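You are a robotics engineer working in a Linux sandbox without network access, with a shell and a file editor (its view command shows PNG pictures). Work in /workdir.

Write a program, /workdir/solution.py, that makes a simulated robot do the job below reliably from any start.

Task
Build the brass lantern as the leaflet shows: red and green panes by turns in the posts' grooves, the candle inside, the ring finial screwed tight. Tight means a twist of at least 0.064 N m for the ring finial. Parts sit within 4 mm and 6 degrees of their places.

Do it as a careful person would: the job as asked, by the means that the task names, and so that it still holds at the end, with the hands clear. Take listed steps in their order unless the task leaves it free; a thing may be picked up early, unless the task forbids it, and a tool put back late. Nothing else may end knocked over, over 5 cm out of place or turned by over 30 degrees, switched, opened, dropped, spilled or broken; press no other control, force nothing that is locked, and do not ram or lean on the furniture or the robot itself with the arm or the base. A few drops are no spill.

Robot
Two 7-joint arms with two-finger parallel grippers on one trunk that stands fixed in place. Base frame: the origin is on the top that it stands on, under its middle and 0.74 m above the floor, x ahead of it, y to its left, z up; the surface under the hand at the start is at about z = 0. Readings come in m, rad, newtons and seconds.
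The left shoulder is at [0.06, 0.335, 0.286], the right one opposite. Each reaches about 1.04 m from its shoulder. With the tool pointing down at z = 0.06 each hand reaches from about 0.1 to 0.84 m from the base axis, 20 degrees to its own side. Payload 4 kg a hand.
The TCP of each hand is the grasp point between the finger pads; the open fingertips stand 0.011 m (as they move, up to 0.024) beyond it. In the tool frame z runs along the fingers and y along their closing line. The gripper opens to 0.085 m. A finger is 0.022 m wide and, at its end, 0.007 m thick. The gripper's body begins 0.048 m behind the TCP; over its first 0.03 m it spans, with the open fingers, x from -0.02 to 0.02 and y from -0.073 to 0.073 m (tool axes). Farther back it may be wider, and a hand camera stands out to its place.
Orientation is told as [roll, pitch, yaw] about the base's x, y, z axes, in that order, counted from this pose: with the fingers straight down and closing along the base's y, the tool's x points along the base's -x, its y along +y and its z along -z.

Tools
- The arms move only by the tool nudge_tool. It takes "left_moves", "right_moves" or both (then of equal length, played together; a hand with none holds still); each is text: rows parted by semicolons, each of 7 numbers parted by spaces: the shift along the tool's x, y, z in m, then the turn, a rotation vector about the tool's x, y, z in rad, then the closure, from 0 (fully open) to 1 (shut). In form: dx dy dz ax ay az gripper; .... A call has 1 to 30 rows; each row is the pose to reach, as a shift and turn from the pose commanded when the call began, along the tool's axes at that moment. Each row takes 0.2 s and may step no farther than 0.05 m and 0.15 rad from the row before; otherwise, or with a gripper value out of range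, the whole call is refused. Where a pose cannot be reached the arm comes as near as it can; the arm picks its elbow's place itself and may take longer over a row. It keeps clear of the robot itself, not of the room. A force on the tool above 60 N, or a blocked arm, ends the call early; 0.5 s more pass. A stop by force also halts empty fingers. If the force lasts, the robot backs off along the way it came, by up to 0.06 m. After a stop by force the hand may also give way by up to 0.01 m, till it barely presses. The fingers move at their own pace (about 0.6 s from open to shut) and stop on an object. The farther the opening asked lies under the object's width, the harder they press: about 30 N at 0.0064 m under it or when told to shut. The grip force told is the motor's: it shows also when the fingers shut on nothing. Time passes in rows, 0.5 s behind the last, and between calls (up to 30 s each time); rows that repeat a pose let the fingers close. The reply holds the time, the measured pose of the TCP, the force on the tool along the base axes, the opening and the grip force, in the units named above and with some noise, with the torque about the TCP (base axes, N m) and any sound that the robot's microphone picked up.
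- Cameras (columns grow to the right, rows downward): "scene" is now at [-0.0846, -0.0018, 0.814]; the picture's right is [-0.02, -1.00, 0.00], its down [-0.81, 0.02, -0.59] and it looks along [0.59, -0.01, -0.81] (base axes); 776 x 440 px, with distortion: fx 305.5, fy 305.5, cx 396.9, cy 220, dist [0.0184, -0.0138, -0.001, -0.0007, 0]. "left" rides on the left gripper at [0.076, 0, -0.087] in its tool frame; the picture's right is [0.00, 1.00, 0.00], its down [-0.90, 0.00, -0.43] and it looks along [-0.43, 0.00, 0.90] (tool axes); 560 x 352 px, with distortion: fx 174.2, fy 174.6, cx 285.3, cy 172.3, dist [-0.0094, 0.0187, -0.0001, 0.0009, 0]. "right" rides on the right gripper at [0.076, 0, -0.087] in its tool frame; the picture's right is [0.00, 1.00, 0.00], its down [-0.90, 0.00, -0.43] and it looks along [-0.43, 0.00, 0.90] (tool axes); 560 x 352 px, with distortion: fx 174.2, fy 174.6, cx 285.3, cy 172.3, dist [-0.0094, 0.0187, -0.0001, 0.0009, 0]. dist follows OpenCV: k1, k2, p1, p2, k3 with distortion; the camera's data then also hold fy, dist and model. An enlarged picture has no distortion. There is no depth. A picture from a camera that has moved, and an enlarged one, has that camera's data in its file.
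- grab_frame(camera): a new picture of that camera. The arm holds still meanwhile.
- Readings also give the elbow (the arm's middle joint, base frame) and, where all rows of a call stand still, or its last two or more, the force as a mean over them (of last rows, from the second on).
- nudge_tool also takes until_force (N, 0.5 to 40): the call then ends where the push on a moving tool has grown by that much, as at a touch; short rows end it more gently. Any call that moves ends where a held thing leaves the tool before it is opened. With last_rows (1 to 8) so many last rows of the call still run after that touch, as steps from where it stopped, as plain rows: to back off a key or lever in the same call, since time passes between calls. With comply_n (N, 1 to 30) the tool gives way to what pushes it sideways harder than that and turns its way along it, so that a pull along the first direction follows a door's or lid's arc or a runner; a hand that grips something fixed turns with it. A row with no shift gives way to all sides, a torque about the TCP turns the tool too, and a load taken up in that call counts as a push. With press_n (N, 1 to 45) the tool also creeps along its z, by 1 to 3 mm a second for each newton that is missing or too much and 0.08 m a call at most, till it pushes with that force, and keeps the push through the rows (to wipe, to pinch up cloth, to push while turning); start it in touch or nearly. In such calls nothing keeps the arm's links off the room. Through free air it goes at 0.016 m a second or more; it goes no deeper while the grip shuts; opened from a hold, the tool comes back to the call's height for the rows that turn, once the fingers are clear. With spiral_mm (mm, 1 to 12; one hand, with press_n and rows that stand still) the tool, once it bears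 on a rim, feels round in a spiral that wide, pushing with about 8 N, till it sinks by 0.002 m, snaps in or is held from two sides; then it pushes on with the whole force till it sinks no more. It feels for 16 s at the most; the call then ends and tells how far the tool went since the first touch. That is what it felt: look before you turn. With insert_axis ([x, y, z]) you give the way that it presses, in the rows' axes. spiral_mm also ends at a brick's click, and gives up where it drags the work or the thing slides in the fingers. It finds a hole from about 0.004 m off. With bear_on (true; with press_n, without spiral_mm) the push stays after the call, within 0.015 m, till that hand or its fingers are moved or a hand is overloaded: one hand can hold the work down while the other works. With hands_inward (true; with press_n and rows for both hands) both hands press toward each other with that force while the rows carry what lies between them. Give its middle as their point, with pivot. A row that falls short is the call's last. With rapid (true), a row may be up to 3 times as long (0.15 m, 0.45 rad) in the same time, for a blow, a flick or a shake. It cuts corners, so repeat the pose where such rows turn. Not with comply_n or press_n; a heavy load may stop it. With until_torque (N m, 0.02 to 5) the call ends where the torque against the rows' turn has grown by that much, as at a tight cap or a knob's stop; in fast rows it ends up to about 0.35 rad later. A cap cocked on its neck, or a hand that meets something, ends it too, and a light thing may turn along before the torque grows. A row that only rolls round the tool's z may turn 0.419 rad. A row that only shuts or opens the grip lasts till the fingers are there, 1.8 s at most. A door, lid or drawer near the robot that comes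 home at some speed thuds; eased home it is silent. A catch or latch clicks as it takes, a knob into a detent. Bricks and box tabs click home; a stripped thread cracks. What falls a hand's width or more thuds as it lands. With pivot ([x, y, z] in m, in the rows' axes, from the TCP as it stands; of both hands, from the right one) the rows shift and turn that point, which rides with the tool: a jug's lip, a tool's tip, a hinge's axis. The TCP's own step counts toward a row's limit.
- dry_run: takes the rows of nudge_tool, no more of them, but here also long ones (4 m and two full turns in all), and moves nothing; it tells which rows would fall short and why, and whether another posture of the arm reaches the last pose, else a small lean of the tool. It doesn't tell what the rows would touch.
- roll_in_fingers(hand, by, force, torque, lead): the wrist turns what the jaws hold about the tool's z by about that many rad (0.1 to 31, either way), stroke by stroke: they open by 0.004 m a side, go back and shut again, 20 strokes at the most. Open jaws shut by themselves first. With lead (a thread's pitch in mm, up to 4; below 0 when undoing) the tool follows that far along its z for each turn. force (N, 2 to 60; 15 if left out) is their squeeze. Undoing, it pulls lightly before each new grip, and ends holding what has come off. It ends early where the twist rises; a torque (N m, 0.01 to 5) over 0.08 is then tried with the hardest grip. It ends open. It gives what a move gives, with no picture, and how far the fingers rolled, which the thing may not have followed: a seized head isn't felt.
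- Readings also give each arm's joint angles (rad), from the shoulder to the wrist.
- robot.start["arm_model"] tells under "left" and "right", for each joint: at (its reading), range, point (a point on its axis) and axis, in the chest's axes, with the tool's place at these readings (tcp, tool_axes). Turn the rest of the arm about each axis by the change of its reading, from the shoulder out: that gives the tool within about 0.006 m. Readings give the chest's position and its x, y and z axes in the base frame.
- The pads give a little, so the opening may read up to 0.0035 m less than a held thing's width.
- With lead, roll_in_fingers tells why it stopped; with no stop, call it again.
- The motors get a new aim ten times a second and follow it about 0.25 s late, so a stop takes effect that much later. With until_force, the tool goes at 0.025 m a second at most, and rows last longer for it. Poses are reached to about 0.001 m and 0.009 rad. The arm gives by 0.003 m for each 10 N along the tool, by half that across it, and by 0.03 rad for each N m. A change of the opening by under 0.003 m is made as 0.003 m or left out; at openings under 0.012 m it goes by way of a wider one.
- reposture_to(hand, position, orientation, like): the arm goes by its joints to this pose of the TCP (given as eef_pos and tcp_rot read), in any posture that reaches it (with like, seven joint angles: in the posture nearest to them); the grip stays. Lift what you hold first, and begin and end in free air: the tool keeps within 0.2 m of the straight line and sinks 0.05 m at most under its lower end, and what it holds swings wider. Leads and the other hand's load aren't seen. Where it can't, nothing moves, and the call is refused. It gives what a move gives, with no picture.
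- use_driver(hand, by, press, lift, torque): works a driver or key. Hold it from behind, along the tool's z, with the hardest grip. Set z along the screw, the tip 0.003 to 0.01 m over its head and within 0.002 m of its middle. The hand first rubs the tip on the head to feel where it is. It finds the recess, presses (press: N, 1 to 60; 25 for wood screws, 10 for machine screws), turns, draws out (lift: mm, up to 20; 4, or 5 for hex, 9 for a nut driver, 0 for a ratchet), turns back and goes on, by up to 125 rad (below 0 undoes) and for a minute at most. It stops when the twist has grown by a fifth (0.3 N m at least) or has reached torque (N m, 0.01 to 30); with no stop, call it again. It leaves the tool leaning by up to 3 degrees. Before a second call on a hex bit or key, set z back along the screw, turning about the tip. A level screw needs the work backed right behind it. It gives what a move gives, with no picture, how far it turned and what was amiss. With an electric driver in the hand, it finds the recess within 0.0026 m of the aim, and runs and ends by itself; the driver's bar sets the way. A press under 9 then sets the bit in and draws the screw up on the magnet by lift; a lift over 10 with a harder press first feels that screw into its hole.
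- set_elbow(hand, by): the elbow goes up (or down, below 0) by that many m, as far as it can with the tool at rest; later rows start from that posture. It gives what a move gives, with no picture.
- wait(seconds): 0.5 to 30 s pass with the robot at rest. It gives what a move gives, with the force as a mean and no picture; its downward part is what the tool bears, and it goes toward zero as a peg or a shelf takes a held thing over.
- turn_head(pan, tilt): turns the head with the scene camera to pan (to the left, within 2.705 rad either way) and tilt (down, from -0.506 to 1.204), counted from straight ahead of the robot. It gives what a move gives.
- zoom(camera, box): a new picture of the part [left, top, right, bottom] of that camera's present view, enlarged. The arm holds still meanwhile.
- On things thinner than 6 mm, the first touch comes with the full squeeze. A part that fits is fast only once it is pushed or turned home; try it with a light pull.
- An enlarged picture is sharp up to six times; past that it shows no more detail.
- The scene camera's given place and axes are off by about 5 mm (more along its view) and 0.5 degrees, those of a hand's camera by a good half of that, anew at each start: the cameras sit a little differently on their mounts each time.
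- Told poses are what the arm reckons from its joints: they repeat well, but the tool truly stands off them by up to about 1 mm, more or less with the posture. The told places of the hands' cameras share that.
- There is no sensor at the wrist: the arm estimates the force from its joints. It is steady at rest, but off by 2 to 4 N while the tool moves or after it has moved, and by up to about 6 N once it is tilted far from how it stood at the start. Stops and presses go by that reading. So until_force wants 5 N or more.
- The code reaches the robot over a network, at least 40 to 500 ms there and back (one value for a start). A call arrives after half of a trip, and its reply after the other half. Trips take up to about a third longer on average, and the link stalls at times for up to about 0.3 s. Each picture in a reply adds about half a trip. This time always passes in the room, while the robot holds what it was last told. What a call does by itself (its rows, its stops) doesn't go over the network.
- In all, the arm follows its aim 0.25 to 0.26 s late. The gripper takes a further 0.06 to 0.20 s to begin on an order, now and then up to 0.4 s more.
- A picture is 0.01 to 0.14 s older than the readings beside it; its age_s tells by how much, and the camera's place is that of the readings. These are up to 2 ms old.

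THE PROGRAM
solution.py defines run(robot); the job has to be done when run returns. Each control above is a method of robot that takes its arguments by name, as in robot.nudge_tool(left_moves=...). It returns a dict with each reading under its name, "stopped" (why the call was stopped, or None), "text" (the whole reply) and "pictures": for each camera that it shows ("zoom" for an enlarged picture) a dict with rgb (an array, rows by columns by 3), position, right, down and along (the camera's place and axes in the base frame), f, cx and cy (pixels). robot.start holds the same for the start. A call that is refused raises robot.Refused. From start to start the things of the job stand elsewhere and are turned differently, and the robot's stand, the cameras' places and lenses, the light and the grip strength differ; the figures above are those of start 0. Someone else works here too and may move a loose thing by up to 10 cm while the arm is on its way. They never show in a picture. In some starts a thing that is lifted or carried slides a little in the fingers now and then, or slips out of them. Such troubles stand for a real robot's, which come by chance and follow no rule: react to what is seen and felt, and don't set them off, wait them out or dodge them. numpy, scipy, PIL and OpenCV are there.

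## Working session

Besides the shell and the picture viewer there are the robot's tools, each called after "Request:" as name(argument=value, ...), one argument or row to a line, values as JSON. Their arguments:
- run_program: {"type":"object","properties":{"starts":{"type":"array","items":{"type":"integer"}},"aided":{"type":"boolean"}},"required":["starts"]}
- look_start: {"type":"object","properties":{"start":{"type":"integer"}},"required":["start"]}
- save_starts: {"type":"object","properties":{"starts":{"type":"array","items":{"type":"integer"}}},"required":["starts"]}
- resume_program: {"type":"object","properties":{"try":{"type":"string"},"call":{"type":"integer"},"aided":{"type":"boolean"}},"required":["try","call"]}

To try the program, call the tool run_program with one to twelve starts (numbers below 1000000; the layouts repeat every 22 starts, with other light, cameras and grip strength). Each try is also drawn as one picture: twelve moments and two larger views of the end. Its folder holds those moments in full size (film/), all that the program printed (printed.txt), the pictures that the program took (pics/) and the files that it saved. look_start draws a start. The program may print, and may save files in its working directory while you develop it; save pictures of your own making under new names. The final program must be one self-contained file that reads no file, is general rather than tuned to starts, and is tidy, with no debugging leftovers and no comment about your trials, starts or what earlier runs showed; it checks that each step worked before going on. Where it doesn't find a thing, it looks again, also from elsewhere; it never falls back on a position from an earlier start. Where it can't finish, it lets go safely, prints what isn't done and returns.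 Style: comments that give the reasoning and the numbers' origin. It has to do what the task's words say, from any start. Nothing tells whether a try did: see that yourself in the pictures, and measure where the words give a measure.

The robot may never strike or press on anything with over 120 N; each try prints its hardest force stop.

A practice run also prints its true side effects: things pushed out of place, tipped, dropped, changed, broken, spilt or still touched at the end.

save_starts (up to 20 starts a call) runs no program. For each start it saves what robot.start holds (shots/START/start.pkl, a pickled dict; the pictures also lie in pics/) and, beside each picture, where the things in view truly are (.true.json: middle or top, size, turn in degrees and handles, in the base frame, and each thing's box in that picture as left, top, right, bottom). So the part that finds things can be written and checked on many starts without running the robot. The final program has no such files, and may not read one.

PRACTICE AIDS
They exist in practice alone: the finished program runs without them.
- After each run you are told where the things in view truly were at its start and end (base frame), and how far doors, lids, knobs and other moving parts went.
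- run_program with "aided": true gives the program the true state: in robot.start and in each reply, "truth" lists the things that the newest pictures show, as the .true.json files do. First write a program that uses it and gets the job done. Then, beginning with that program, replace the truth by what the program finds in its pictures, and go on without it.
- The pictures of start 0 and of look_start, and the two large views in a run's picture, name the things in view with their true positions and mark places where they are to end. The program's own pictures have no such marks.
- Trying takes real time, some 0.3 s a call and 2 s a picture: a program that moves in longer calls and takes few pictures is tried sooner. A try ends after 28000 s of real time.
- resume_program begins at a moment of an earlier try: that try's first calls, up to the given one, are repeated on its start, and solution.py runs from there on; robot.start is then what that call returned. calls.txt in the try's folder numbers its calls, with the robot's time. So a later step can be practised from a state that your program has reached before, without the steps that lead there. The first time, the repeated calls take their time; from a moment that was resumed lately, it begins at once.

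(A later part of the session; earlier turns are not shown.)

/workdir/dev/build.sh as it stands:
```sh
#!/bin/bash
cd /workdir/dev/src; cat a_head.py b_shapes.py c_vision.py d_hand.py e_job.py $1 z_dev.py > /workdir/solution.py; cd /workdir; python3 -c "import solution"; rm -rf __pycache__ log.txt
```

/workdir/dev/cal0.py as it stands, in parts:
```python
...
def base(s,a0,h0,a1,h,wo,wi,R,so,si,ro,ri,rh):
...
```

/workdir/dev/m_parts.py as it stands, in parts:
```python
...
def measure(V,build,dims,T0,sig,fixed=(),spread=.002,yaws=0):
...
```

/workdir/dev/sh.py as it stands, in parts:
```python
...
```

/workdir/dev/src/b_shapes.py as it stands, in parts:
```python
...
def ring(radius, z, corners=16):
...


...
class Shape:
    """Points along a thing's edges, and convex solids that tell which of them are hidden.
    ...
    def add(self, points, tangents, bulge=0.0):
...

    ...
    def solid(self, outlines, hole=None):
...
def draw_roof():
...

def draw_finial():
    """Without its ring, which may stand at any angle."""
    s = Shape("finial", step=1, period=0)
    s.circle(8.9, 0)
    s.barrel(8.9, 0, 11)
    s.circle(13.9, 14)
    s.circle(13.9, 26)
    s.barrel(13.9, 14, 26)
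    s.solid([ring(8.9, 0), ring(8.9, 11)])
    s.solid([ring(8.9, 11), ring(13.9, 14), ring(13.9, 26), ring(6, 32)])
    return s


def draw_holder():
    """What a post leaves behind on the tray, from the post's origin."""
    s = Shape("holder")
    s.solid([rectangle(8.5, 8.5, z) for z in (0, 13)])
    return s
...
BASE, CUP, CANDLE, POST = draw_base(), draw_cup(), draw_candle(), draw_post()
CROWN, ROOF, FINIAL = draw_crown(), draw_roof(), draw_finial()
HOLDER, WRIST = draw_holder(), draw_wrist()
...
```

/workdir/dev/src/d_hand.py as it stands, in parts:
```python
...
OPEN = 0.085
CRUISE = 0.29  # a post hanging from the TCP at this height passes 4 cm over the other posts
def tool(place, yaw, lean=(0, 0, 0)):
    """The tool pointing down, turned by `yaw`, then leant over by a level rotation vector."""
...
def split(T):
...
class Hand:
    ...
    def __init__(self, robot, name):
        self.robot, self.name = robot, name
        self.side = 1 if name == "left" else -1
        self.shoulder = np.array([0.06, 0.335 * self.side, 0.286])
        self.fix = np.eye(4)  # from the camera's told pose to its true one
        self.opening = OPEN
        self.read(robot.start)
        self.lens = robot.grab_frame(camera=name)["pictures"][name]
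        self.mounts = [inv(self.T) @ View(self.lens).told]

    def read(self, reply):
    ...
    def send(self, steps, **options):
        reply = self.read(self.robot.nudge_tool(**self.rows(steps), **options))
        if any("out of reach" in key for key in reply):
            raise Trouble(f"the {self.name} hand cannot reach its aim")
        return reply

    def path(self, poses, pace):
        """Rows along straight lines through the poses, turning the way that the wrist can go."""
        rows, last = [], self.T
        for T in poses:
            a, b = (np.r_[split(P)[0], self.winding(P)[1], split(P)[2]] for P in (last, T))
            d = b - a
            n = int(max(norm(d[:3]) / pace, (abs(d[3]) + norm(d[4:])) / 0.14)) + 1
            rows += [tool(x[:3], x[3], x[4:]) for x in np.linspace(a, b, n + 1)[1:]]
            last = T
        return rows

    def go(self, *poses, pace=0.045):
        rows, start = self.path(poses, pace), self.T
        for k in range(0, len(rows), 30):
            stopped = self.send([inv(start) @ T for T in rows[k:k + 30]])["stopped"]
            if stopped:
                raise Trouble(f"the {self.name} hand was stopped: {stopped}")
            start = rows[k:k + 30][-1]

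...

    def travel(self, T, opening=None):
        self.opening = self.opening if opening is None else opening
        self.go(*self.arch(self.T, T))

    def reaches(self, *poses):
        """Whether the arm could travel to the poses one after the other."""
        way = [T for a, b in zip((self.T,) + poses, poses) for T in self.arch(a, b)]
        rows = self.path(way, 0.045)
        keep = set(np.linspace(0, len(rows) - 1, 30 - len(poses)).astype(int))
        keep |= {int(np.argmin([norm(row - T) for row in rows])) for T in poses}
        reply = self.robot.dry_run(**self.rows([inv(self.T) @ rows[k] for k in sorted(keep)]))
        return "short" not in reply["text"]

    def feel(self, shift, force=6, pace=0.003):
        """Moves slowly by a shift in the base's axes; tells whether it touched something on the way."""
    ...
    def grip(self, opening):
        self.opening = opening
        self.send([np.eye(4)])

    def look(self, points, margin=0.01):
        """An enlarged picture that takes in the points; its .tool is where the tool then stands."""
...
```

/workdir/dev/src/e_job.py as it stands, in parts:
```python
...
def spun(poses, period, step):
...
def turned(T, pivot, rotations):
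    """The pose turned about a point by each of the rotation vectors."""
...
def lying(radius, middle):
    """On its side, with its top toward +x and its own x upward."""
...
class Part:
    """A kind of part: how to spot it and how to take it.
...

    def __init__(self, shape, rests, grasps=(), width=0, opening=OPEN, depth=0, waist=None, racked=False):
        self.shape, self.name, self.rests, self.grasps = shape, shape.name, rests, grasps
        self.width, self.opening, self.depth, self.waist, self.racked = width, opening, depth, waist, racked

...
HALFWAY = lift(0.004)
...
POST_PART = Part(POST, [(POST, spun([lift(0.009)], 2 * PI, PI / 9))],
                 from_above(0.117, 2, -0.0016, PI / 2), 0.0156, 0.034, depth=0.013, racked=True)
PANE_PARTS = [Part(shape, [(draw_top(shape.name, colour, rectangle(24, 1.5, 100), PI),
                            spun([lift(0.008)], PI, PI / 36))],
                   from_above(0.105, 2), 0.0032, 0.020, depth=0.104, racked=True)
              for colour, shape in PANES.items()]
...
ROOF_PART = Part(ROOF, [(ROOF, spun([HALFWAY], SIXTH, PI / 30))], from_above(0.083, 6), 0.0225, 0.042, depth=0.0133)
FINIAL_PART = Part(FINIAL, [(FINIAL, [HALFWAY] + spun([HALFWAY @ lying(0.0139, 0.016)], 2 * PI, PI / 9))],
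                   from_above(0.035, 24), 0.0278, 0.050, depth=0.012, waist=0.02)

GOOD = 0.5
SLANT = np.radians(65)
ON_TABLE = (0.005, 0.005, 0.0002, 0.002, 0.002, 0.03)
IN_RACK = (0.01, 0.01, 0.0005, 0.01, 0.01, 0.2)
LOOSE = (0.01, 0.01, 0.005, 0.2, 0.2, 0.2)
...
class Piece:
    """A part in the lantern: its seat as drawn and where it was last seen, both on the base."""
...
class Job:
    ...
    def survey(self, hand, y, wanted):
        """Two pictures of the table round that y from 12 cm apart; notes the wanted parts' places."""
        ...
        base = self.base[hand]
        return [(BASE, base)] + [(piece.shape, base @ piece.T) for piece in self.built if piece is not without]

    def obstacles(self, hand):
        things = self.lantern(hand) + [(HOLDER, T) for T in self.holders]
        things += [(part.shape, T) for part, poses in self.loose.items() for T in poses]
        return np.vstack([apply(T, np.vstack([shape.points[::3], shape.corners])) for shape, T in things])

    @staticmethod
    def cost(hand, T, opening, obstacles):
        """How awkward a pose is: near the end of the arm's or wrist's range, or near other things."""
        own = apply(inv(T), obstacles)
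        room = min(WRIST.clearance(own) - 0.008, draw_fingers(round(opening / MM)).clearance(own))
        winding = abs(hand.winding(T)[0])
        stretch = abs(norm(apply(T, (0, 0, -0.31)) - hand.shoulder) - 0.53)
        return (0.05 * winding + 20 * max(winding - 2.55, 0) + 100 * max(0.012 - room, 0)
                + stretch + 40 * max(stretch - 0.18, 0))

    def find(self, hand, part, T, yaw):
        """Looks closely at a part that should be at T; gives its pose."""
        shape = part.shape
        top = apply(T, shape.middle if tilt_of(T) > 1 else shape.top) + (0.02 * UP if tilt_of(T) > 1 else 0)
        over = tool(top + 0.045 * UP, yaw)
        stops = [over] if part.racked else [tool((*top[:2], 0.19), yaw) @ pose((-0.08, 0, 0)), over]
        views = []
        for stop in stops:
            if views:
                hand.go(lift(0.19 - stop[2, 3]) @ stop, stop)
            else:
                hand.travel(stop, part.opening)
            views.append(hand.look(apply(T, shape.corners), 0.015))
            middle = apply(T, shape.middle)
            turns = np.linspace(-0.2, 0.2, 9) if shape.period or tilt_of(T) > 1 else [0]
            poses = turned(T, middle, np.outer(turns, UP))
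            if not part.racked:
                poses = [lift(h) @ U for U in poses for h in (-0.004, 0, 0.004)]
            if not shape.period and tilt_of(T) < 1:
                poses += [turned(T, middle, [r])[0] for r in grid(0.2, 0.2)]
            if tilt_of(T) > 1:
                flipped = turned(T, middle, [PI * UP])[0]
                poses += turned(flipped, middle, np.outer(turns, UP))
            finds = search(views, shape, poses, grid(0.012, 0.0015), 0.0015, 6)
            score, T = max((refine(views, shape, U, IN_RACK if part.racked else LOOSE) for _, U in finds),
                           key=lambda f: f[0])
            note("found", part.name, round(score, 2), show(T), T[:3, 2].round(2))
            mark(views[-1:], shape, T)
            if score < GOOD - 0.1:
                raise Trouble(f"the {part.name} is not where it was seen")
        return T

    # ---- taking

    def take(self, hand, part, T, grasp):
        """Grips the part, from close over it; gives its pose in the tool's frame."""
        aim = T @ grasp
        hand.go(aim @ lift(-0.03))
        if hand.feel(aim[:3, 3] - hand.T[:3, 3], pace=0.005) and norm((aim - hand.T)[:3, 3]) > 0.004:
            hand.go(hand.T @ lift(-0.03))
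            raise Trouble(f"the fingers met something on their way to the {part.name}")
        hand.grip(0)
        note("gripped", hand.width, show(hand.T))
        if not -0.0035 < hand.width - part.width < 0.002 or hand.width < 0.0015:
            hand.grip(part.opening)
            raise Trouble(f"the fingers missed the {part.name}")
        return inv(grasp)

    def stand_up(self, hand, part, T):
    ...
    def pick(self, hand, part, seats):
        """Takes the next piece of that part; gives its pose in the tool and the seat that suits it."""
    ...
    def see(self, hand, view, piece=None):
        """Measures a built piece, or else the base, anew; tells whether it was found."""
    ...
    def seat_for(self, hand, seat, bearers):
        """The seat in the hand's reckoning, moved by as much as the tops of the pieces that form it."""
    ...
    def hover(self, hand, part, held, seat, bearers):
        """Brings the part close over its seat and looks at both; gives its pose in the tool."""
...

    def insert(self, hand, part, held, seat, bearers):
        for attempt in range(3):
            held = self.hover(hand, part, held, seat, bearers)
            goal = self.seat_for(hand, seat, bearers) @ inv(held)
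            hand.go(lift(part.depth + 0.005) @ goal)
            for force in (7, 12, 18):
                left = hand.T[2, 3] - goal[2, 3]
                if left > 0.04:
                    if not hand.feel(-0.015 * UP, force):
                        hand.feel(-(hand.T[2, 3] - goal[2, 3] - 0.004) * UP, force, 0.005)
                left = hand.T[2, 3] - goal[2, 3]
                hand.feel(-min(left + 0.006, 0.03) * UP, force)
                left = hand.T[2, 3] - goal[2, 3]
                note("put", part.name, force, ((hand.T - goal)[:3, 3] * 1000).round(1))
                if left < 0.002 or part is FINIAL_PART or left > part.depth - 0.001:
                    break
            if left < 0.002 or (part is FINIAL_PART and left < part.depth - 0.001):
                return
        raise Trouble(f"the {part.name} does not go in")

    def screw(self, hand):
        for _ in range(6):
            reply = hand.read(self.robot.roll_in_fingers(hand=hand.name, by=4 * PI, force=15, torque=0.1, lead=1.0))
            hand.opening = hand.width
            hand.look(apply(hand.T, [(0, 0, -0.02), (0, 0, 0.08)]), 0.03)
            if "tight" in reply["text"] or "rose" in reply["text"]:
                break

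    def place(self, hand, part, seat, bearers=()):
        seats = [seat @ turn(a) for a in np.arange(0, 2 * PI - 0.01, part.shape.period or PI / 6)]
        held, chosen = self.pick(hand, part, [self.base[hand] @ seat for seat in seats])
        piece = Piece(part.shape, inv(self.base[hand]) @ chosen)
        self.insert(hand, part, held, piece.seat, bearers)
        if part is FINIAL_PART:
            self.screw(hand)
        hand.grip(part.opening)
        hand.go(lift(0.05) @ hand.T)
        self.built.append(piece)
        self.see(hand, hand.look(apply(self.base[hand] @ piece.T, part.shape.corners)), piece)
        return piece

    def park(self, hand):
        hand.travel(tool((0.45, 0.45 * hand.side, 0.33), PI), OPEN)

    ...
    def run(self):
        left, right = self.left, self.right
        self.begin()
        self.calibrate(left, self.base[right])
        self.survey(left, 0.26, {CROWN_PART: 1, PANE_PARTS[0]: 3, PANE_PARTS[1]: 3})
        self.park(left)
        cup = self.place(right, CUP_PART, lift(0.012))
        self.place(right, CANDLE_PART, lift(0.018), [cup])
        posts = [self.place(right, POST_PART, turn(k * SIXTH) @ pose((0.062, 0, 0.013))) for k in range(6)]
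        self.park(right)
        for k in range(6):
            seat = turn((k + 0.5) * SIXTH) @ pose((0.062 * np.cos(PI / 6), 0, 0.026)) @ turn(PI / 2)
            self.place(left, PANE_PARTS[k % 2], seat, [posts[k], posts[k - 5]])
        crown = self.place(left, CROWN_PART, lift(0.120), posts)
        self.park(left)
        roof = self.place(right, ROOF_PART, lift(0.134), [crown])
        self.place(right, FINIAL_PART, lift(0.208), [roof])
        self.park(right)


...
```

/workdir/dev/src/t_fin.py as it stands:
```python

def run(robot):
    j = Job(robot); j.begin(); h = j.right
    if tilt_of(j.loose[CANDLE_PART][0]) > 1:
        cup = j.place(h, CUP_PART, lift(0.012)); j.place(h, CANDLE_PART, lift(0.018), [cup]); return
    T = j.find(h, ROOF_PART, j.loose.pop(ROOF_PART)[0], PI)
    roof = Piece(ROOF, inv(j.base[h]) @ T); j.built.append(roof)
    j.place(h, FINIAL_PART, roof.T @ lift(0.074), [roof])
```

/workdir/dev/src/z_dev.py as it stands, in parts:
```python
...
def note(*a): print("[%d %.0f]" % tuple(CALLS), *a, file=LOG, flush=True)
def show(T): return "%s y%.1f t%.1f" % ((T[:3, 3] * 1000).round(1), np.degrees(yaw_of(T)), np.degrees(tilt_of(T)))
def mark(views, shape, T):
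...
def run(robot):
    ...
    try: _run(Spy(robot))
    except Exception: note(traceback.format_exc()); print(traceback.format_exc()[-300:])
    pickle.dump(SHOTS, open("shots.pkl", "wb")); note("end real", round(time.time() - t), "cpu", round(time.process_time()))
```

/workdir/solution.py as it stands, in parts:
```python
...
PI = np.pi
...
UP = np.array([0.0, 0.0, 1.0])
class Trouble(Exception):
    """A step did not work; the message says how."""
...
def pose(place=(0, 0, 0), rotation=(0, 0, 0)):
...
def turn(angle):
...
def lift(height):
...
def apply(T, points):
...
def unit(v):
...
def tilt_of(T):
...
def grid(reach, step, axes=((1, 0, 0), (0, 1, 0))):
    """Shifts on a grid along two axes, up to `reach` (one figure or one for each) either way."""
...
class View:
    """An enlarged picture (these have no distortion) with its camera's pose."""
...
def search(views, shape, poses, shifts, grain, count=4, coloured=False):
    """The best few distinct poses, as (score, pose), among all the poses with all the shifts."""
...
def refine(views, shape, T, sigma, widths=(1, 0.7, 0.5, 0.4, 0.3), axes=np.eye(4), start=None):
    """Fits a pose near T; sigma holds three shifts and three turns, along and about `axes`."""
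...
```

Request:
run_program(
  starts=[3,5,7,9],
  aided=true,
)

```text
start 3: the program ran to its end; ended at 70 s after 33 calls; force stops 0; side effects: none; picture: runs/013_start3/film.png
truly, at the start (base frame, m): lantern base middle [0.453, -0.001, 0.013], turned 2.0 degrees; grooved post middle [0.45, -0.26, 0.067], turned 0.0 degrees; grooved post middle [0.45, -0.207, 0.067], turned 0.0 degrees; grooved post middle [0.45, -0.154, 0.067], turned 0.0 degrees; grooved post middle [0.506, -0.26, 0.067], turned 0.0 degrees; grooved post middle [0.506, -0.207, 0.067], turned 0.0 degrees; grooved post middle [0.506, -0.154, 0.067], turned 0.0 degrees; red pane middle [0.62, 0.201, 0.058], turned 91.0 degrees; green pane middle [0.55, 0.201, 0.058], turned 91.0 degrees; red pane middle [0.585, 0.201, 0.058], turned 91.0 degrees; green pane middle [0.48, 0.2, 0.058], turned 91.0 degrees; red pane middle [0.445, 0.2, 0.058], turned 91.0 degrees; green pane middle [0.515, 0.2, 0.058], turned 91.0 degrees; candle cup middle [0.677, -0.402, 0.014], turned -135.0 degrees; lantern candle middle [0.626, -0.302, 0.039], turned -27.0 degrees; lantern crown middle [0.591, 0.383, 0.021], turned 43.0 degrees
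truly, at the end (base frame, m): lantern base middle [0.453, -0.001, 0.013], turned 2.0 degrees; grooved post middle [0.45, -0.26, 0.067], turned 0.0 degrees; grooved post middle [0.45, -0.207, 0.067], turned 0.0 degrees; grooved post middle [0.45, -0.154, 0.067], turned 0.0 degrees; grooved post middle [0.506, -0.26, 0.067], turned 0.0 degrees; grooved post middle [0.506, -0.207, 0.067], turned 0.0 degrees; grooved post middle [0.506, -0.154, 0.067], turned 0.0 degrees; red pane middle [0.62, 0.201, 0.058], turned 91.0 degrees; green pane middle [0.55, 0.201, 0.058], turned 91.0 degrees; red pane middle [0.585, 0.201, 0.058], turned 91.0 degrees; green pane middle [0.48, 0.2, 0.058], turned 91.0 degrees; red pane middle [0.445, 0.2, 0.058], turned 91.0 degrees; green pane middle [0.515, 0.2, 0.058], turned 91.0 degrees; candle cup middle [0.677, -0.402, 0.014], turned -135.0 degrees; lantern candle middle [0.626, -0.302, 0.039], turned -27.0 degrees; lantern crown middle [0.591, 0.383, 0.021], turned 43.0 degrees
 alike(part.shape, self.find(hand, part, T, split(T @ grasp)[1]), T)
                          ~~~~~~~~~^^^^^^^^^^^^^^^^^^^^^^^^^^^^^^^^^^^^
  File "solution.py", line 893, in find
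    raise Trouble(f"the {part.name} is not where it was seen")
<run_path>.Trouble: the finial is not where it was seen

start 5: the program ran to its end; ended at 81 s after 35 calls; force stops 0; side effects: lantern cup is still touched; picture: runs/013_start5/film.png
truly, at the start (base frame, m): lantern base middle [0.525, -0.027, 0.013], turned 30.0 degrees; grooved post middle [0.451, -0.31, 0.067], turned 0.0 degrees; grooved post middle [0.451, -0.257, 0.067], turned 0.0 degrees; grooved post middle [0.451, -0.204, 0.067], turned 0.0 degrees; grooved post middle [0.507, -0.31, 0.067], turned 0.0 degrees; grooved post middle [0.507, -0.257, 0.067], turned 0.0 degrees; grooved post middle [0.507, -0.204, 0.067], turned 0.0 degrees; red pane middle [0.613, 0.136, 0.058], turned 86.0 degrees; green pane middle [0.543, 0.141, 0.058], turned 86.0 degrees; red pane middle [0.578, 0.139, 0.058], turned 86.0 degrees; green pane middle [0.473, 0.145, 0.058], turned 86.0 degrees; red pane middle [0.438, 0.147, 0.058], turned 86.0 degrees; green pane middle [0.508, 0.143, 0.058], turned 86.0 degrees; candle cup middle [0.651, -0.378, 0.019], turned -81.0 degrees; lantern candle middle [0.68, -0.299, 0.01], turned 90.0 degrees; lantern crown middle [0.45, 0.325, 0.02], turned -172.0 degrees
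truly, at the end (base frame, m): lantern base middle [0.525, -0.027, 0.013], turned 30.0 degrees; grooved post middle [0.451, -0.31, 0.067], turned 0.0 degrees; grooved post middle [0.451, -0.257, 0.067], turned 0.0 degrees; grooved post middle [0.451, -0.204, 0.067], turned 0.0 degrees; grooved post middle [0.507, -0.31, 0.067], turned 0.0 degrees; grooved post middle [0.507, -0.257, 0.067], turned 0.0 degrees; grooved post middle [0.507, -0.204, 0.067], turned 0.0 degrees; red pane middle [0.613, 0.136, 0.058], turned 86.0 degrees; green pane middle [0.543, 0.141, 0.058], turned 86.0 degrees; red pane middle [0.578, 0.139, 0.058], turned 86.0 degrees; green pane middle [0.473, 0.145, 0.058], turned 86.0 degrees; red pane middle [0.438, 0.147, 0.058], turned 86.0 degrees; green pane middle [0.508, 0.143, 0.058], turned 86.0 degrees; candle cup middle [0.65, -0.379, 0.122], turned -81.0 degrees; lantern candle middle [0.68, -0.299, 0.01], turned 90.0 degrees; lantern crown middle [0.45, 0.325, 0.02], turned -172.0 degrees
 stopped = self.send([inv(start) @ T for T in rows[k:k + 30]])["stopped"]
              ~~~~~~~~~^^^^^^^^^^^^^^^^^^^^^^^^^^^^^^^^^^^^^^^^^^
  File "solution.py", line 636, in send
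    raise Trouble(f"the {self.name} hand cannot reach its aim")
<run_path>.Trouble: the right hand cannot reach its aim

start 7: the program ran to its end; ended at 97 s after 49 calls; force stops 0; side effects: none; picture: runs/013_start7/film.png
truly, at the start (base frame, m): lantern base middle [0.48, 0.001, 0.013], turned -142.0 degrees; grooved post middle [0.451, -0.26, 0.067], turned 0.0 degrees; grooved post middle [0.451, -0.207, 0.067], turned 0.0 degrees; grooved post middle [0.45, -0.154, 0.067], turned 0.0 degrees; grooved post middle [0.507, -0.26, 0.067], turned 0.0 degrees; grooved post middle [0.507, -0.207, 0.067], turned 0.0 degrees; grooved post middle [0.506, -0.154, 0.067], turned 0.0 degrees; red pane middle [0.617, 0.19, 0.058], turned 90.0 degrees; green pane middle [0.547, 0.19, 0.058], turned 90.0 degrees; red pane middle [0.582, 0.19, 0.058], turned 90.0 degrees; green pane middle [0.477, 0.19, 0.058], turned 90.0 degrees; red pane middle [0.442, 0.19, 0.058], turned 90.0 degrees; green pane middle [0.512, 0.19, 0.058], turned 90.0 degrees; candle cup middle [0.506, -0.424, 0.014], turned 150.0 degrees; lantern candle middle [0.652, -0.289, 0.031], turned 1.0 degrees; lantern crown middle [0.603, 0.32, 0.022], turned -97.0 degrees
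truly, at the end (base frame, m): lantern base middle [0.48, 0.001, 0.013], turned -142.0 degrees; grooved post middle [0.451, -0.26, 0.067], turned 0.0 degrees; grooved post middle [0.451, -0.207, 0.067], turned 0.0 degrees; grooved post middle [0.451, -0.154, 0.067], turned 0.0 degrees; grooved post middle [0.507, -0.26, 0.067], turned 0.0 degrees; grooved post middle [0.507, -0.207, 0.067], turned 0.0 degrees; grooved post middle [0.507, -0.154, 0.067], turned 0.0 degrees; red pane middle [0.617, 0.19, 0.058], turned 90.0 degrees; green pane middle [0.547, 0.19, 0.058], turned 90.0 degrees; red pane middle [0.582, 0.19, 0.058], turned 90.0 degrees; green pane middle [0.477, 0.19, 0.058], turned 90.0 degrees; red pane middle [0.442, 0.19, 0.058], turned 90.0 degrees; green pane middle [0.512, 0.19, 0.058], turned 90.0 degrees; candle cup middle [0.506, -0.424, 0.014], turned 150.0 degrees; lantern candle middle [0.652, -0.289, 0.031], turned 1.0 degrees; lantern crown middle [0.603, 0.32, 0.022], turned -97.0 degrees
 File "solution.py", line 973, in pick
    T = self.find(hand, part, T, min(np.arange(12) * PI / 6, key=lambda yaw: cost(tool(place, yaw))))
  File "solution.py", line 893, in find
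    raise Trouble(f"the {part.name} is not where it was seen")
<run_path>.Trouble: the finial is not where it was seen

start 9: the program ran to its end; ended at 73 s after 33 calls; force stops 0; side effects: none; picture: runs/013_start9/film.png
truly, at the start (base frame, m): lantern base middle [0.424, -0.001, 0.013], turned 31.0 degrees; grooved post middle [0.401, -0.26, 0.067], turned 0.0 degrees; grooved post middle [0.401, -0.207, 0.067], turned 0.0 degrees; grooved post middle [0.4, -0.154, 0.067], turned 0.0 degrees; grooved post middle [0.457, -0.26, 0.067], turned 0.0 degrees; grooved post middle [0.457, -0.207, 0.067], turned 0.0 degrees; grooved post middle [0.456, -0.154, 0.067], turned 0.0 degrees; red pane middle [0.567, 0.237, 0.058], turned 91.0 degrees; green pane middle [0.497, 0.236, 0.058], turned 91.0 degrees; red pane middle [0.532, 0.237, 0.058], turned 91.0 degrees; green pane middle [0.427, 0.235, 0.058], turned 91.0 degrees; red pane middle [0.392, 0.235, 0.058], turned 91.0 degrees; green pane middle [0.462, 0.236, 0.058], turned 91.0 degrees; candle cup middle [0.533, -0.423, 0.014], turned -172.0 degrees; lantern candle middle [0.52, -0.237, 0.039], turned -168.0 degrees; lantern crown middle [0.547, 0.401, 0.022], turned -72.0 degrees
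truly, at the end (base frame, m): lantern base middle [0.424, -0.001, 0.013], turned 31.0 degrees; grooved post middle [0.401, -0.26, 0.067], turned 0.0 degrees; grooved post middle [0.401, -0.207, 0.067], turned 0.0 degrees; grooved post middle [0.4, -0.154, 0.067], turned 0.0 degrees; grooved post middle [0.457, -0.26, 0.067], turned 0.0 degrees; grooved post middle [0.457, -0.207, 0.067], turned 0.0 degrees; grooved post middle [0.456, -0.154, 0.067], turned 0.0 degrees; red pane middle [0.567, 0.237, 0.058], turned 91.0 degrees; green pane middle [0.497, 0.236, 0.058], turned 91.0 degrees; red pane middle [0.532, 0.237, 0.058], turned 91.0 degrees; green pane middle [0.427, 0.235, 0.058], turned 91.0 degrees; red pane middle [0.392, 0.235, 0.058], turned 91.0 degrees; green pane middle [0.462, 0.236, 0.058], turned 91.0 degrees; candle cup middle [0.533, -0.423, 0.014], turned -172.0 degrees; lantern candle middle [0.52, -0.237, 0.039], turned -168.0 degrees; lantern crown middle [0.547, 0.401, 0.022], turned -72.0 degrees
 alike(part.shape, self.find(hand, part, T, split(T @ grasp)[1]), T)
                          ~~~~~~~~~^^^^^^^^^^^^^^^^^^^^^^^^^^^^^^^^^^^^
  File "solution.py", line 893, in find
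    raise Trouble(f"the {part.name} is not where it was seen")
<run_path>.Trouble: the finial is not where it was seen
```

```bash
cd /workdir; for s in 3 5 7 9; do echo == $s; grep -v '   \. \| cal \|File\|^  \|survey post' runs/013_start$s/log.txt | cut -c1-330; done; grep '   \. ' runs/013_start5/log.txt | tail -4 | cut -c1-400; python3 dev/sh.py '013_start7' 3 .9 27-49; cp view/a.png view/b.png;  python3 dev/sh.py '013_start3' 2 .9 25-49; mv view/a.png view/c.png
```

```text
== 3
[10 22] survey base [(0.78, '[448.   3.   0.] y0.0 t0.0')]
[23 43] calibrated right 0.63 [ 4.4 -2.9  0.   0.1 -0.1 30.6  0.2 -3.7 -0.9  2.8  2.3 -0. ] [452.4   0.1   0. ] y1.8 t0.0
[27 51] survey roof [(0.63, '[ 553. -399.    4.] y36.0 t0.0'), (0.43, '[ 361. -540.    4.] y24.0 t0.0')]
[27 51] survey cup [(0.84, '[ 676. -399.    4.] y0.0 t0.0'), (0.66, '[ 619. -225.    6.] y0.0 t20.1')]
[27 51] survey candle [(0.81, '[ 625. -300.    4.] y0.0 t0.0'), (0.44, '[ 736.  -153.    14.5] y-153.4 t90.0')]
[27 51] survey finial [(0.69, '[ 619. -231.    4.] y0.0 t0.0')]
[29 64] found roof 0.6 [ 552.7 -395.9    7.6] y36.1 t10.0 [ 0.   -0.17  0.98]
[31 66] found roof 0.55 [ 552.8 -395.7    7.4] y36.1 t10.0 [-0.   -0.17  0.98]
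[33 70] found finial 0.38 [ 620.7 -230.7   -0. ] y-0.4 t3.7 [-0.06  0.01  1.  ]
[33 70] Traceback (most recent call last):
<run_path>.Trouble: the finial is not where it was seen

[33 70] end real 284 cpu 18
== 5
[10 24] survey base [(0.7, '[523. -30.   0.] y28.0 t0.0')]
[23 47] calibrated right 0.66 [ 1.8  2.1  0.   0.2 -0.4 24.9 -2.8 -3.2  7.4 -3.3  2.2  1.5] [523.6 -27.3   0. ] y29.4 t0.0
[27 56] survey roof [(0.61, '[ 406. -417.    4.] y6.0 t0.0')]
[27 56] survey cup [(0.77, '[ 646. -378.    6.] y90.0 t20.1'), (0.62, '[ 670. -210.    6.] y-90.0 t20.1')]
[27 56] survey candle [(0.81, '[ 649.  -297.    14.5] y116.6 t90.0'), (0.44, '[ 721. -501.    4.] y0.0 t0.0')]
[27 56] survey finial [(0.7, '[ 675.  -223.9   17.9] y-123.4 t90.0')]
[29 68] found cup 0.87 [ 644.9 -378.3    5.7] y90.0 t22.7 [ 0.39 -0.    0.92]
[31 70] found cup 0.81 [ 644.9 -378.4    5.9] y90.1 t22.8 [ 0.39 -0.    0.92]
[34 79] gripped 0.0296 [ 658.9 -378.3   40.2] y16.4 t157.2
[35 81] Traceback (most recent call last):
<run_path>.Trouble: the right hand cannot reach its aim

[35 81] end real 324 cpu 16
== 7
[10 22] survey base [(0.81, '[478.   0.   0.] y40.0 t0.0')]
[23 44] calibrated right 0.64 [  1.1   0.2  -0.   -0.1  -0.2 -34.7  -0.9   2.5  -2.2   3.1  -2.5  -0.6] [478.7   0.9  -0. ] y38.0 t0.0
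[27 52] survey roof [(0.79, '[ 475. -336.    4.] y30.0 t0.0')]
[27 52] survey cup [(0.85, '[ 505. -423.    4.] y0.0 t0.0'), (0.63, '[ 628. -174.    6.] y0.0 t20.1')]
[27 52] survey candle [(0.88, '[ 652. -288.    4.] y0.0 t0.0'), (0.46, '[ 577.  -144.    14.5] y116.6 t90.0')]
[27 52] survey finial [(0.71, '[ 646.  -182.5   17.9] y-83.4 t90.0')]
[29 64] found roof 0.43 [ 475.9 -336.1    6.9] y30.1 t0.7 [ 0.01 -0.    1.  ]
[31 66] found roof 0.53 [ 476.5 -336.     8.2] y30.1 t0.1 [-0. -0.  1.]
[33 70] found finial 0.64 [ 644.6 -183.    22.2] y172.6 t90.0 [-0.96  0.26 -0.  ]
[35 72] found finial 0.59 [ 644.8 -183.3   21.4] y168.6 t90.9 [-0.96  0.26 -0.02]
[35 72] plan 2.29 False [ 598.5 -326.    21.9] y26.6 t90.0
[36 72]    T ['every row is in reach']
[40 80] gripped 0.0277 [ 625.9 -178.4   31.6] y-15.2 t178.8
[43 89] set down [ 597.6 -325.2   21.7] y-26.6 t90.1
[47 95] found finial 0.75 [ 600.5 -324.4   23.5] y67.6 t89.4 [-0.   -1.    0.01]
[49 97] found finial 0.39 [ 600.5 -324.4   23.1] y62.2 t89.4 [-0.01 -1.    0.01]
[49 97] Traceback (most recent call last):
<run_path>.Trouble: the finial is not where it was seen

[49 97] end real 401 cpu 19
== 9
[10 22] survey base [(0.8, '[424.   0.   0.] y32.0 t0.0')]
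[23 45] calibrated right 0.62 [ -0.   -1.9   0.   -0.1  -0.4 -21.4   1.   -0.5   0.4   1.    1.3   1.6] [425.   -1.7   0. ] y30.8 t0.0
[27 54] survey roof [(0.73, '[ 445. -348.    4.] y12.0 t0.0')]
[27 54] survey cup [(0.81, '[ 535. -423.    4.] y0.0 t0.0'), (0.73, '[ 532. -186.    4.] y0.0 t0.0')]
[27 54] survey candle [(0.74, '[ 520. -237.    4.] y0.0 t0.0'), (0.37, '[ 679.  -522.    14.5] y116.6 t90.0')]
[27 54] survey finial [(0.77, '[ 532. -186.    4.] y0.0 t0.0')]
[29 67] found roof 0.45 [ 447.4 -346.8    6.3] y12.6 t0.7 [0.01 0.01 1.  ]
[31 69] found roof 0.5 [ 448.1 -346.6    8.6] y12.5 t0.2 [-0.  0.  1.]
[33 73] found finial 0.34 [ 530.3 -184.7    1.7] y0.1 t3.6 [ 0.06 -0.02  1.  ]
[33 73] Traceback (most recent call last):
<run_path>.Trouble: the finial is not where it was seen

[33 73] end real 293 cpu 18
[32 75]    . nudge r [ 0.6709 -0.3783  0.0666] F [0.8, -1.8, -0.2] w 0.0524 q7 0.354  
[33 77]    . nudge r [ 0.6586 -0.3784  0.0399] F [0.9, -1.0, -0.1] w 0.0524 q7 0.473  
[34 79]    . nudge r [ 0.6589 -0.3783  0.0402] F [1.1, -0.9, 0.1] w 0.0296 q7 0.473  
[35 81]    . nudge r [ 0.6574 -0.3788  0.1437] F [1.2, -0.3, -1.3] w 0.0296 q7 0.347  {'right hand out of reach, approached as far as the arm can': 'row 3 (row 3: joint 6 at its end (1 is at the shoulder); short by 0.021 m and 0.0 rad)'}
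```

View /workdir/view/b.png

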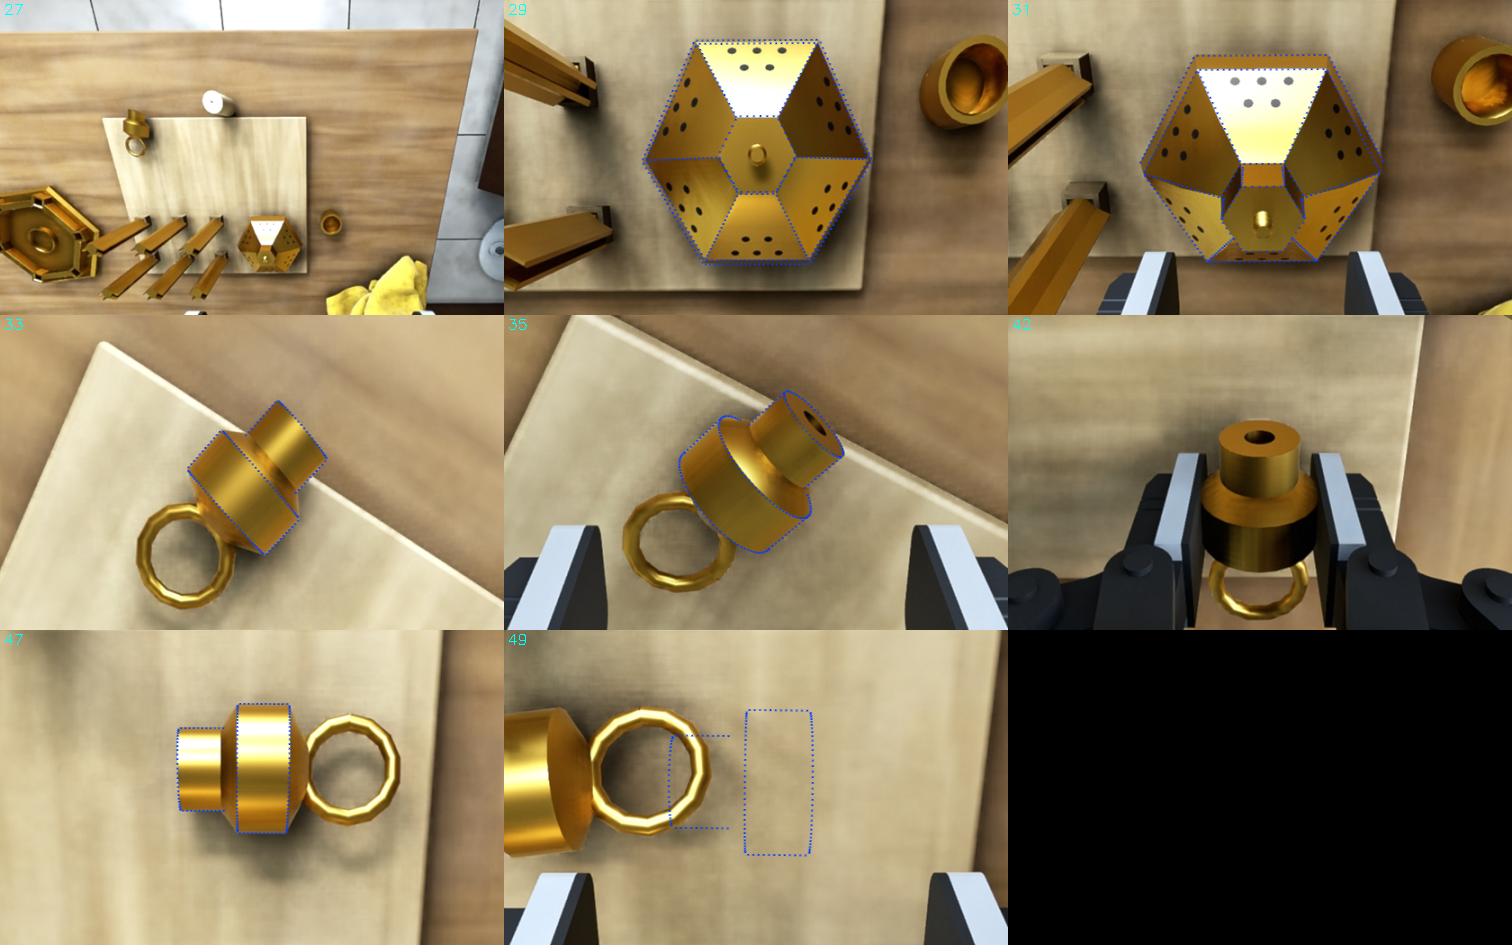

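```bash
cd /workdir/dev/src; python3 - <<'E'
s=open('b_shapes.py').read()
s=s.replace('''def draw_finial():
    """Without its ring, which may stand at any angle."""
    s = Shape("finial", step=1, period=0)
''','''def draw_finial(with_ring):
    """The ring helps to spot it; the body alone is round and simpler to measure."""
    s = Shape("finial", step=1, period=PI * with_ring)
''')
s=s.replace('''ring(13.9, 26), ring(6, 32)])
    return s''','''ring(13.9, 26), ring(6, 32)])
    if with_ring:
        hoop = ring(1, 0, 48)[:, [2, 0, 1]]
        for side in (-1.85, 1.85):
            s.add(10.8 * hoop + (0, 0, 41), np.cross((1, 0, 0), hoop), side)
        s.solid([ring(12.6, x)[:, [2, 0, 1]] + (0, 0, 41) for x in (-0.1, 0.1)],
                [ring(9, x)[:, [2, 0, 1]] + (0, 0, 41) for x in (-1, 1)])
    return s''')
s=s.replace('draw_roof(), draw_finial()','draw_roof(), draw_finial(False)')
open('b_shapes.py','w').write(s)

s=open('d_hand.py').read()
a=s.index('    @staticmethod\n    def arch'); b=s.index('    def travel')
s=s[:a]+'''    def stretch(self, T):
        """From the shoulder to the wrist, which lies 0.31 m behind the TCP; the arm spans 0.735 m."""
        return apply(T, (0, 0, -0.31)) - self.shoulder

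    def climb(self, T, height):
        """The way up from a pose: clear of its place, then upright, then inward if the arm is too short."""
        place, yaw, lean = split(T)
        way = []
        if norm(lean) > 0.15:
            way = [lift(0.04) @ T]
            T = tool(place + 0.1 * UP, yaw)
            way.append(T)
        top = lift(max(height - T[2, 3], 0)) @ T
        arm = self.stretch(top)
        excess = norm(arm[:2]) - np.sqrt(0.71 ** 2 - arm[2] ** 2)
        if excess > 0:
            way.append(lift(max(0.15 - T[2, 3], 0)) @ T)
            top = pose(-excess * unit(arm * (1, 1, 0))) @ top
        return way + [top]

    def arch(self, start, end):
        """Up, across above everything, and down."""
        height = max(CRUISE, end[2, 3])
        return self.climb(start, height) + self.climb(end, height)[::-1] + [end]

'''+s[b:]
s=s.replace('''        return "short" not in reply["text"]''','''        return "every row is in reach" in reply["text"]''')
s=s.replace('''        if any("out of reach" in key for key in reply):''','''        if self.width < self.load / 2:
            self.load = 0
            raise Trouble(f"what the {self.name} hand held slipped out of it")
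        if any("out of reach" in key for key in reply):''')
s=s.replace('''        self.opening = OPEN
''','''        self.opening = OPEN
        self.load = 0  # the width of what it holds
''')
s=s.replace('''        self.opening = opening
        self.send([np.eye(4)])
''','''        self.opening, self.load = opening, 0
        self.send([np.eye(4)])
''')
s=s.replace('''            n = int(max(norm(d[:3]) / pace, (abs(d[3]) + norm(d[4:])) / 0.14)) + 1
''','''            n = int(max(norm(d[:3]) / pace, (abs(d[3]) + norm(d[4:])) / 0.14) + 0.999)
''')
s=s.replace("rows, start = self.path(poses, pace), self.T","rows, start = self.path(poses, pace) or [self.T], self.T")
open('d_hand.py','w').write(s)

s=open('e_job.py').read()
s=s.replace('''FINIAL_PART = Part(FINIAL, [(FINIAL, [HALFWAY] + spun([HALFWAY @ lying(0.0139, 0.016)], 2 * PI, PI / 9))],
''','''FINIAL_PART = Part(FINIAL, [(draw_finial(True), spun([HALFWAY], PI, PI / 8) + spun(
    [HALFWAY @ lying(0.0139, 0.02) @ turn(roll) for roll in (0, -1, 1)], 2 * PI, PI / 9))],
''')
s=s.replace('''        stretch = abs(norm(apply(T, (0, 0, -0.31)) - hand.shoulder) - 0.53)''','''        stretch = abs(norm(hand.stretch(T)) - 0.53)''')
a=s.index('    def find('); b=s.index('    # ---- taking')
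s=s[:a]+'''    def find(self, hand, part, T, yaw):
        """Looks closely at a part that should be at T, ending right over it; gives its pose."""
        shape, lies = part.shape, tilt_of(T) > 1
        top = apply(T, shape.middle) + 0.02 * UP if lies else apply(T, shape.top)
        stops = [tool(top + 0.045 * UP, yaw)]
        if not part.racked:
            # Its height and tilt are open, so a first picture is taken from another side.
            high = tool((*top[:2], max(0.19, top[2] + 0.08)), yaw)
            sides = [high @ pose(shift) for shift in ((-0.08, 0, 0), (-0.03, 0.09, 0), (-0.03, -0.09, 0))]
            stops.insert(0, min(sides, key=lambda U: max(norm(hand.stretch(U)), 0.67)))
        views = []
        for stop in stops:
            if views:
                hand.go(high, stop)
            else:
                hand.travel(stop, part.opening)
            views.append(hand.look(apply(T, shape.corners), 0.015))
            middle = apply(T, shape.middle)
            turns = np.outer(np.linspace(-0.2, 0.2, 9), UP)
            if lies:
                poses = turned(T, middle, np.vstack([turns, turns + PI * UP]))
            else:
                poses = turned(T, middle, turns if shape.period else grid(0.2, 0.2))
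            if not part.racked:
                poses = [lift(h) @ U for U in poses for h in (-0.004, 0, 0.004)]
            finds = search(views, shape, poses, grid(0.012, 0.0015), 0.0015, 6)
            _, T = max((refine(views, shape, U, IN_RACK if part.racked else LOOSE) for _, U in finds),
                       key=lambda f: f[0])
            score = refine(views[-1:], shape, T, FIXED, (0.4,))[0]
            note("found", part.name, round(_, 2), round(score, 2), show(T), T[:3, 2].round(2))
            mark(views[-1:], shape, T)
            if score < GOOD:
                raise Trouble(f"the {part.name} is not where it was seen")
        return T

    def look_for(self, hand, part):
        """Surveys the hand's own side first, then the middle and the far end of the table."""
        count = part.count - sum(piece.shape is part.shape for piece in self.built)
        for y in (0.3, 0.05, 0.45):
            self.survey(hand, y * hand.side, {part: count})
            if self.loose[part]:
                return
        raise Trouble(f"no {part.name} is to be seen")

'''+s[b:]
s=s.replace('depth=0, waist=None, racked=False):','depth=0, waist=None, count=1):').replace('''self.width, self.opening, self.depth, self.waist, self.racked = width, opening, depth, waist, racked''','''self.width, self.opening, self.depth, self.waist = width, opening, depth, waist
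        self.count, self.racked = count, count > 1''').replace('depth=0.013, racked=True','depth=0.013, count=6').replace('depth=0.104, racked=True','depth=0.104, count=3')
s=s.replace('GOOD = 0.5\n','GOOD = 0.38\nFIXED = (1e-5,) * 6\n').replace('GOOD - 0.1','GOOD')
s=s.replace('''            raise Trouble(f"the fingers missed the {part.name}")
''','''            raise Trouble(f"the fingers missed the {part.name}")
        hand.load = hand.width
''')
a=s.index('    def insert('); b=s.index('    def park(')
s=s[:a]+'''    def insert(self, hand, part, held, seat, bearers):
        """Lowers the part into its seat by feel; after a miss it looks again, and then also feels round."""
        # The finial goes only as far as the thread lets it.
        home = part.depth - 0.001 if part is FINIAL_PART else 0.002
        for attempt in range(4):
            held = self.hover(hand, part, held, seat, bearers)
            goal = self.seat_for(hand, seat, bearers) @ inv(held)
            hand.go(lift(part.depth + 0.005) @ goal)
            # A light push finds a rim; only a part that has entered is pushed harder, down its chamfer.
            for force in (7, 12, 18):
                hand.feel((goal[2, 3] - 0.006 - hand.T[2, 3]) * UP, force)
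                note("put", part.name, force, ((hand.T - goal)[:3, 3] * 1000).round(1))
                if hand.T[2, 3] - goal[2, 3] < home:
                    return
                if hand.T[2, 3] - goal[2, 3] > part.depth - 0.001:
                    if attempt == 0 or force > 7:
                        break
                    hand.send([np.eye(4)] * 3, press_n=10, spiral_mm=3)
        raise Trouble(f"the {part.name} does not go into its seat")

    def screw(self, hand):
        hand.load = 0
        for _ in range(6):
            reply = hand.read(self.robot.roll_in_fingers(hand=hand.name, by=4 * PI, force=15, torque=0.1, lead=1.0))
            hand.opening = hand.width
            hand.look(apply(hand.T, [(0, 0, -0.02), (0, 0, 0.08)]), 0.03)
            if "tight" in reply["text"] or "rose" in reply["text"]:
                break

    def let_go(self, hand, part):
        """Sets down whatever the hand still holds where it was taken, and draws back."""
        if hand.load:
            hand.travel(lift(part.depth + 0.005) @ self.taken_at)
            hand.feel(-(part.depth + 0.011) * UP)
        hand.grip(part.opening)
        hand.go(hand.T @ lift(-0.04))

    def place(self, hand, part, seat, bearers=()):
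        """Fetches a part, seats it and checks it; whatever goes wrong, it looks anew and starts over."""
        seats = [seat @ turn(a) for a in np.arange(0, 2 * PI - 0.01, part.shape.period or PI / 6)]
        for _ in range(4):
            try:
                if not self.loose.get(part):
                    self.look_for(hand, part)
                held, chosen = self.pick(hand, part, [self.base[hand] @ seat for seat in seats])
                piece = Piece(part.shape, inv(self.base[hand]) @ chosen)
                self.insert(hand, part, held, piece.seat, bearers)
                if part is FINIAL_PART:
                    self.screw(hand)
                hand.grip(part.opening)
                hand.go(lift(0.05) @ hand.T)
                if not self.see(hand, hand.look(apply(self.base[hand] @ piece.T, part.shape.corners)), piece):
                    note("CHECK FAILED")
                self.built.append(piece)
                return piece
            except Trouble as trouble:
                print(f"{trouble}; trying again")
                note("TROUBLE", trouble)
                self.let_go(hand, part)
                self.loose[part] = []
        raise Trouble(f"the {part.name} is not in place")

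'''+s[b:]
s=s.replace('''        hand.load = hand.width
''','''        hand.load, self.taken_at = hand.width, hand.T
''')
s=s.replace('''        self.place(right, FINIAL_PART, lift''','''        self.loose[FINIAL_PART] = []
        self.place(right, FINIAL_PART, lift''')
open('e_job.py','w').write(s)
s=open('z_dev.py').read()
s=s.replace('print(traceback.format_exc()[-300:])','print(traceback.format_exc()[-90:])')
open('z_dev.py','w').write(s)
E
/workdir/dev/build.sh t_fin.py; cd /workdir; cat > /tmp/t.py <<'E'
import os; os.chdir('/tmp'); exec(open('/workdir/solution.py').read())
for s in (3,5,7,9):
  S=[View(p,p['fix']) for p in pickle.load(open(f'/workdir/runs/013_start{s}/shots.pkl','rb')) if p['call'] in(25,27)]; o=[]
  for part in (FINIAL_PART,):
    t=time.time(); c=sorted([f for sh,ps in part.rests for f in search(S,sh,ps,grid((.2,.24),.003)+(.55,-.33,0),.003,40,True)],key=lambda f:-f[0]); 
    k=[]
    for sc,T in c:
      if all(norm(T[:2,3]-U[:2,3])>.05 or T[:3,2]@U[:3,2]<.5 for _,U in k): k.append((sc,T))
    o+=['%.2f %s %s'%(sc,(T[:2,3]*1000).round(),T[:3,2].round(1)) for sc,T in k[:4]]+['%.1fs'%(time.time()-t)]
  print(s,*o,sep=' | ')
E
python3 /tmp/t.py
```

```text
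3 | 0.71 [ 676. -399.] [0. 0. 1.] | 0.70 [ 607. -241.] [0.8 0.6 0. ] | 0.69 [ 619. -231.] [0. 0. 1.] | 0.58 [ 689. -395.] [-0.9 -0.3  0. ] | 9.4s
5 | 0.66 [ 674. -224.] [-0.5  0.9  0. ] | 0.59 [ 664. -213.] [0. 0. 1.] | 0.53 [ 643. -378.] [0. 0. 1.] | 0.52 [ 651. -214.] [0.9 0.3 0. ] | 8.6s
7 | 0.68 [ 502. -423.] [0. 0. 1.] | 0.68 [ 644. -184.] [-0.9  0.3  0. ] | 0.62 [ 628. -180.] [0. 0. 1.] | 0.60 [ 517. -413.] [-0.8 -0.6  0. ] | 8.8s
9 | 0.73 [ 539. -197.] [-0.5  0.9  0. ] | 0.72 [ 535. -186.] [0. 0. 1.] | 0.65 [ 535. -423.] [0. 0. 1.] | 0.58 [ 547. -413.] [-0.8 -0.6  0. ] | 7.4s
```

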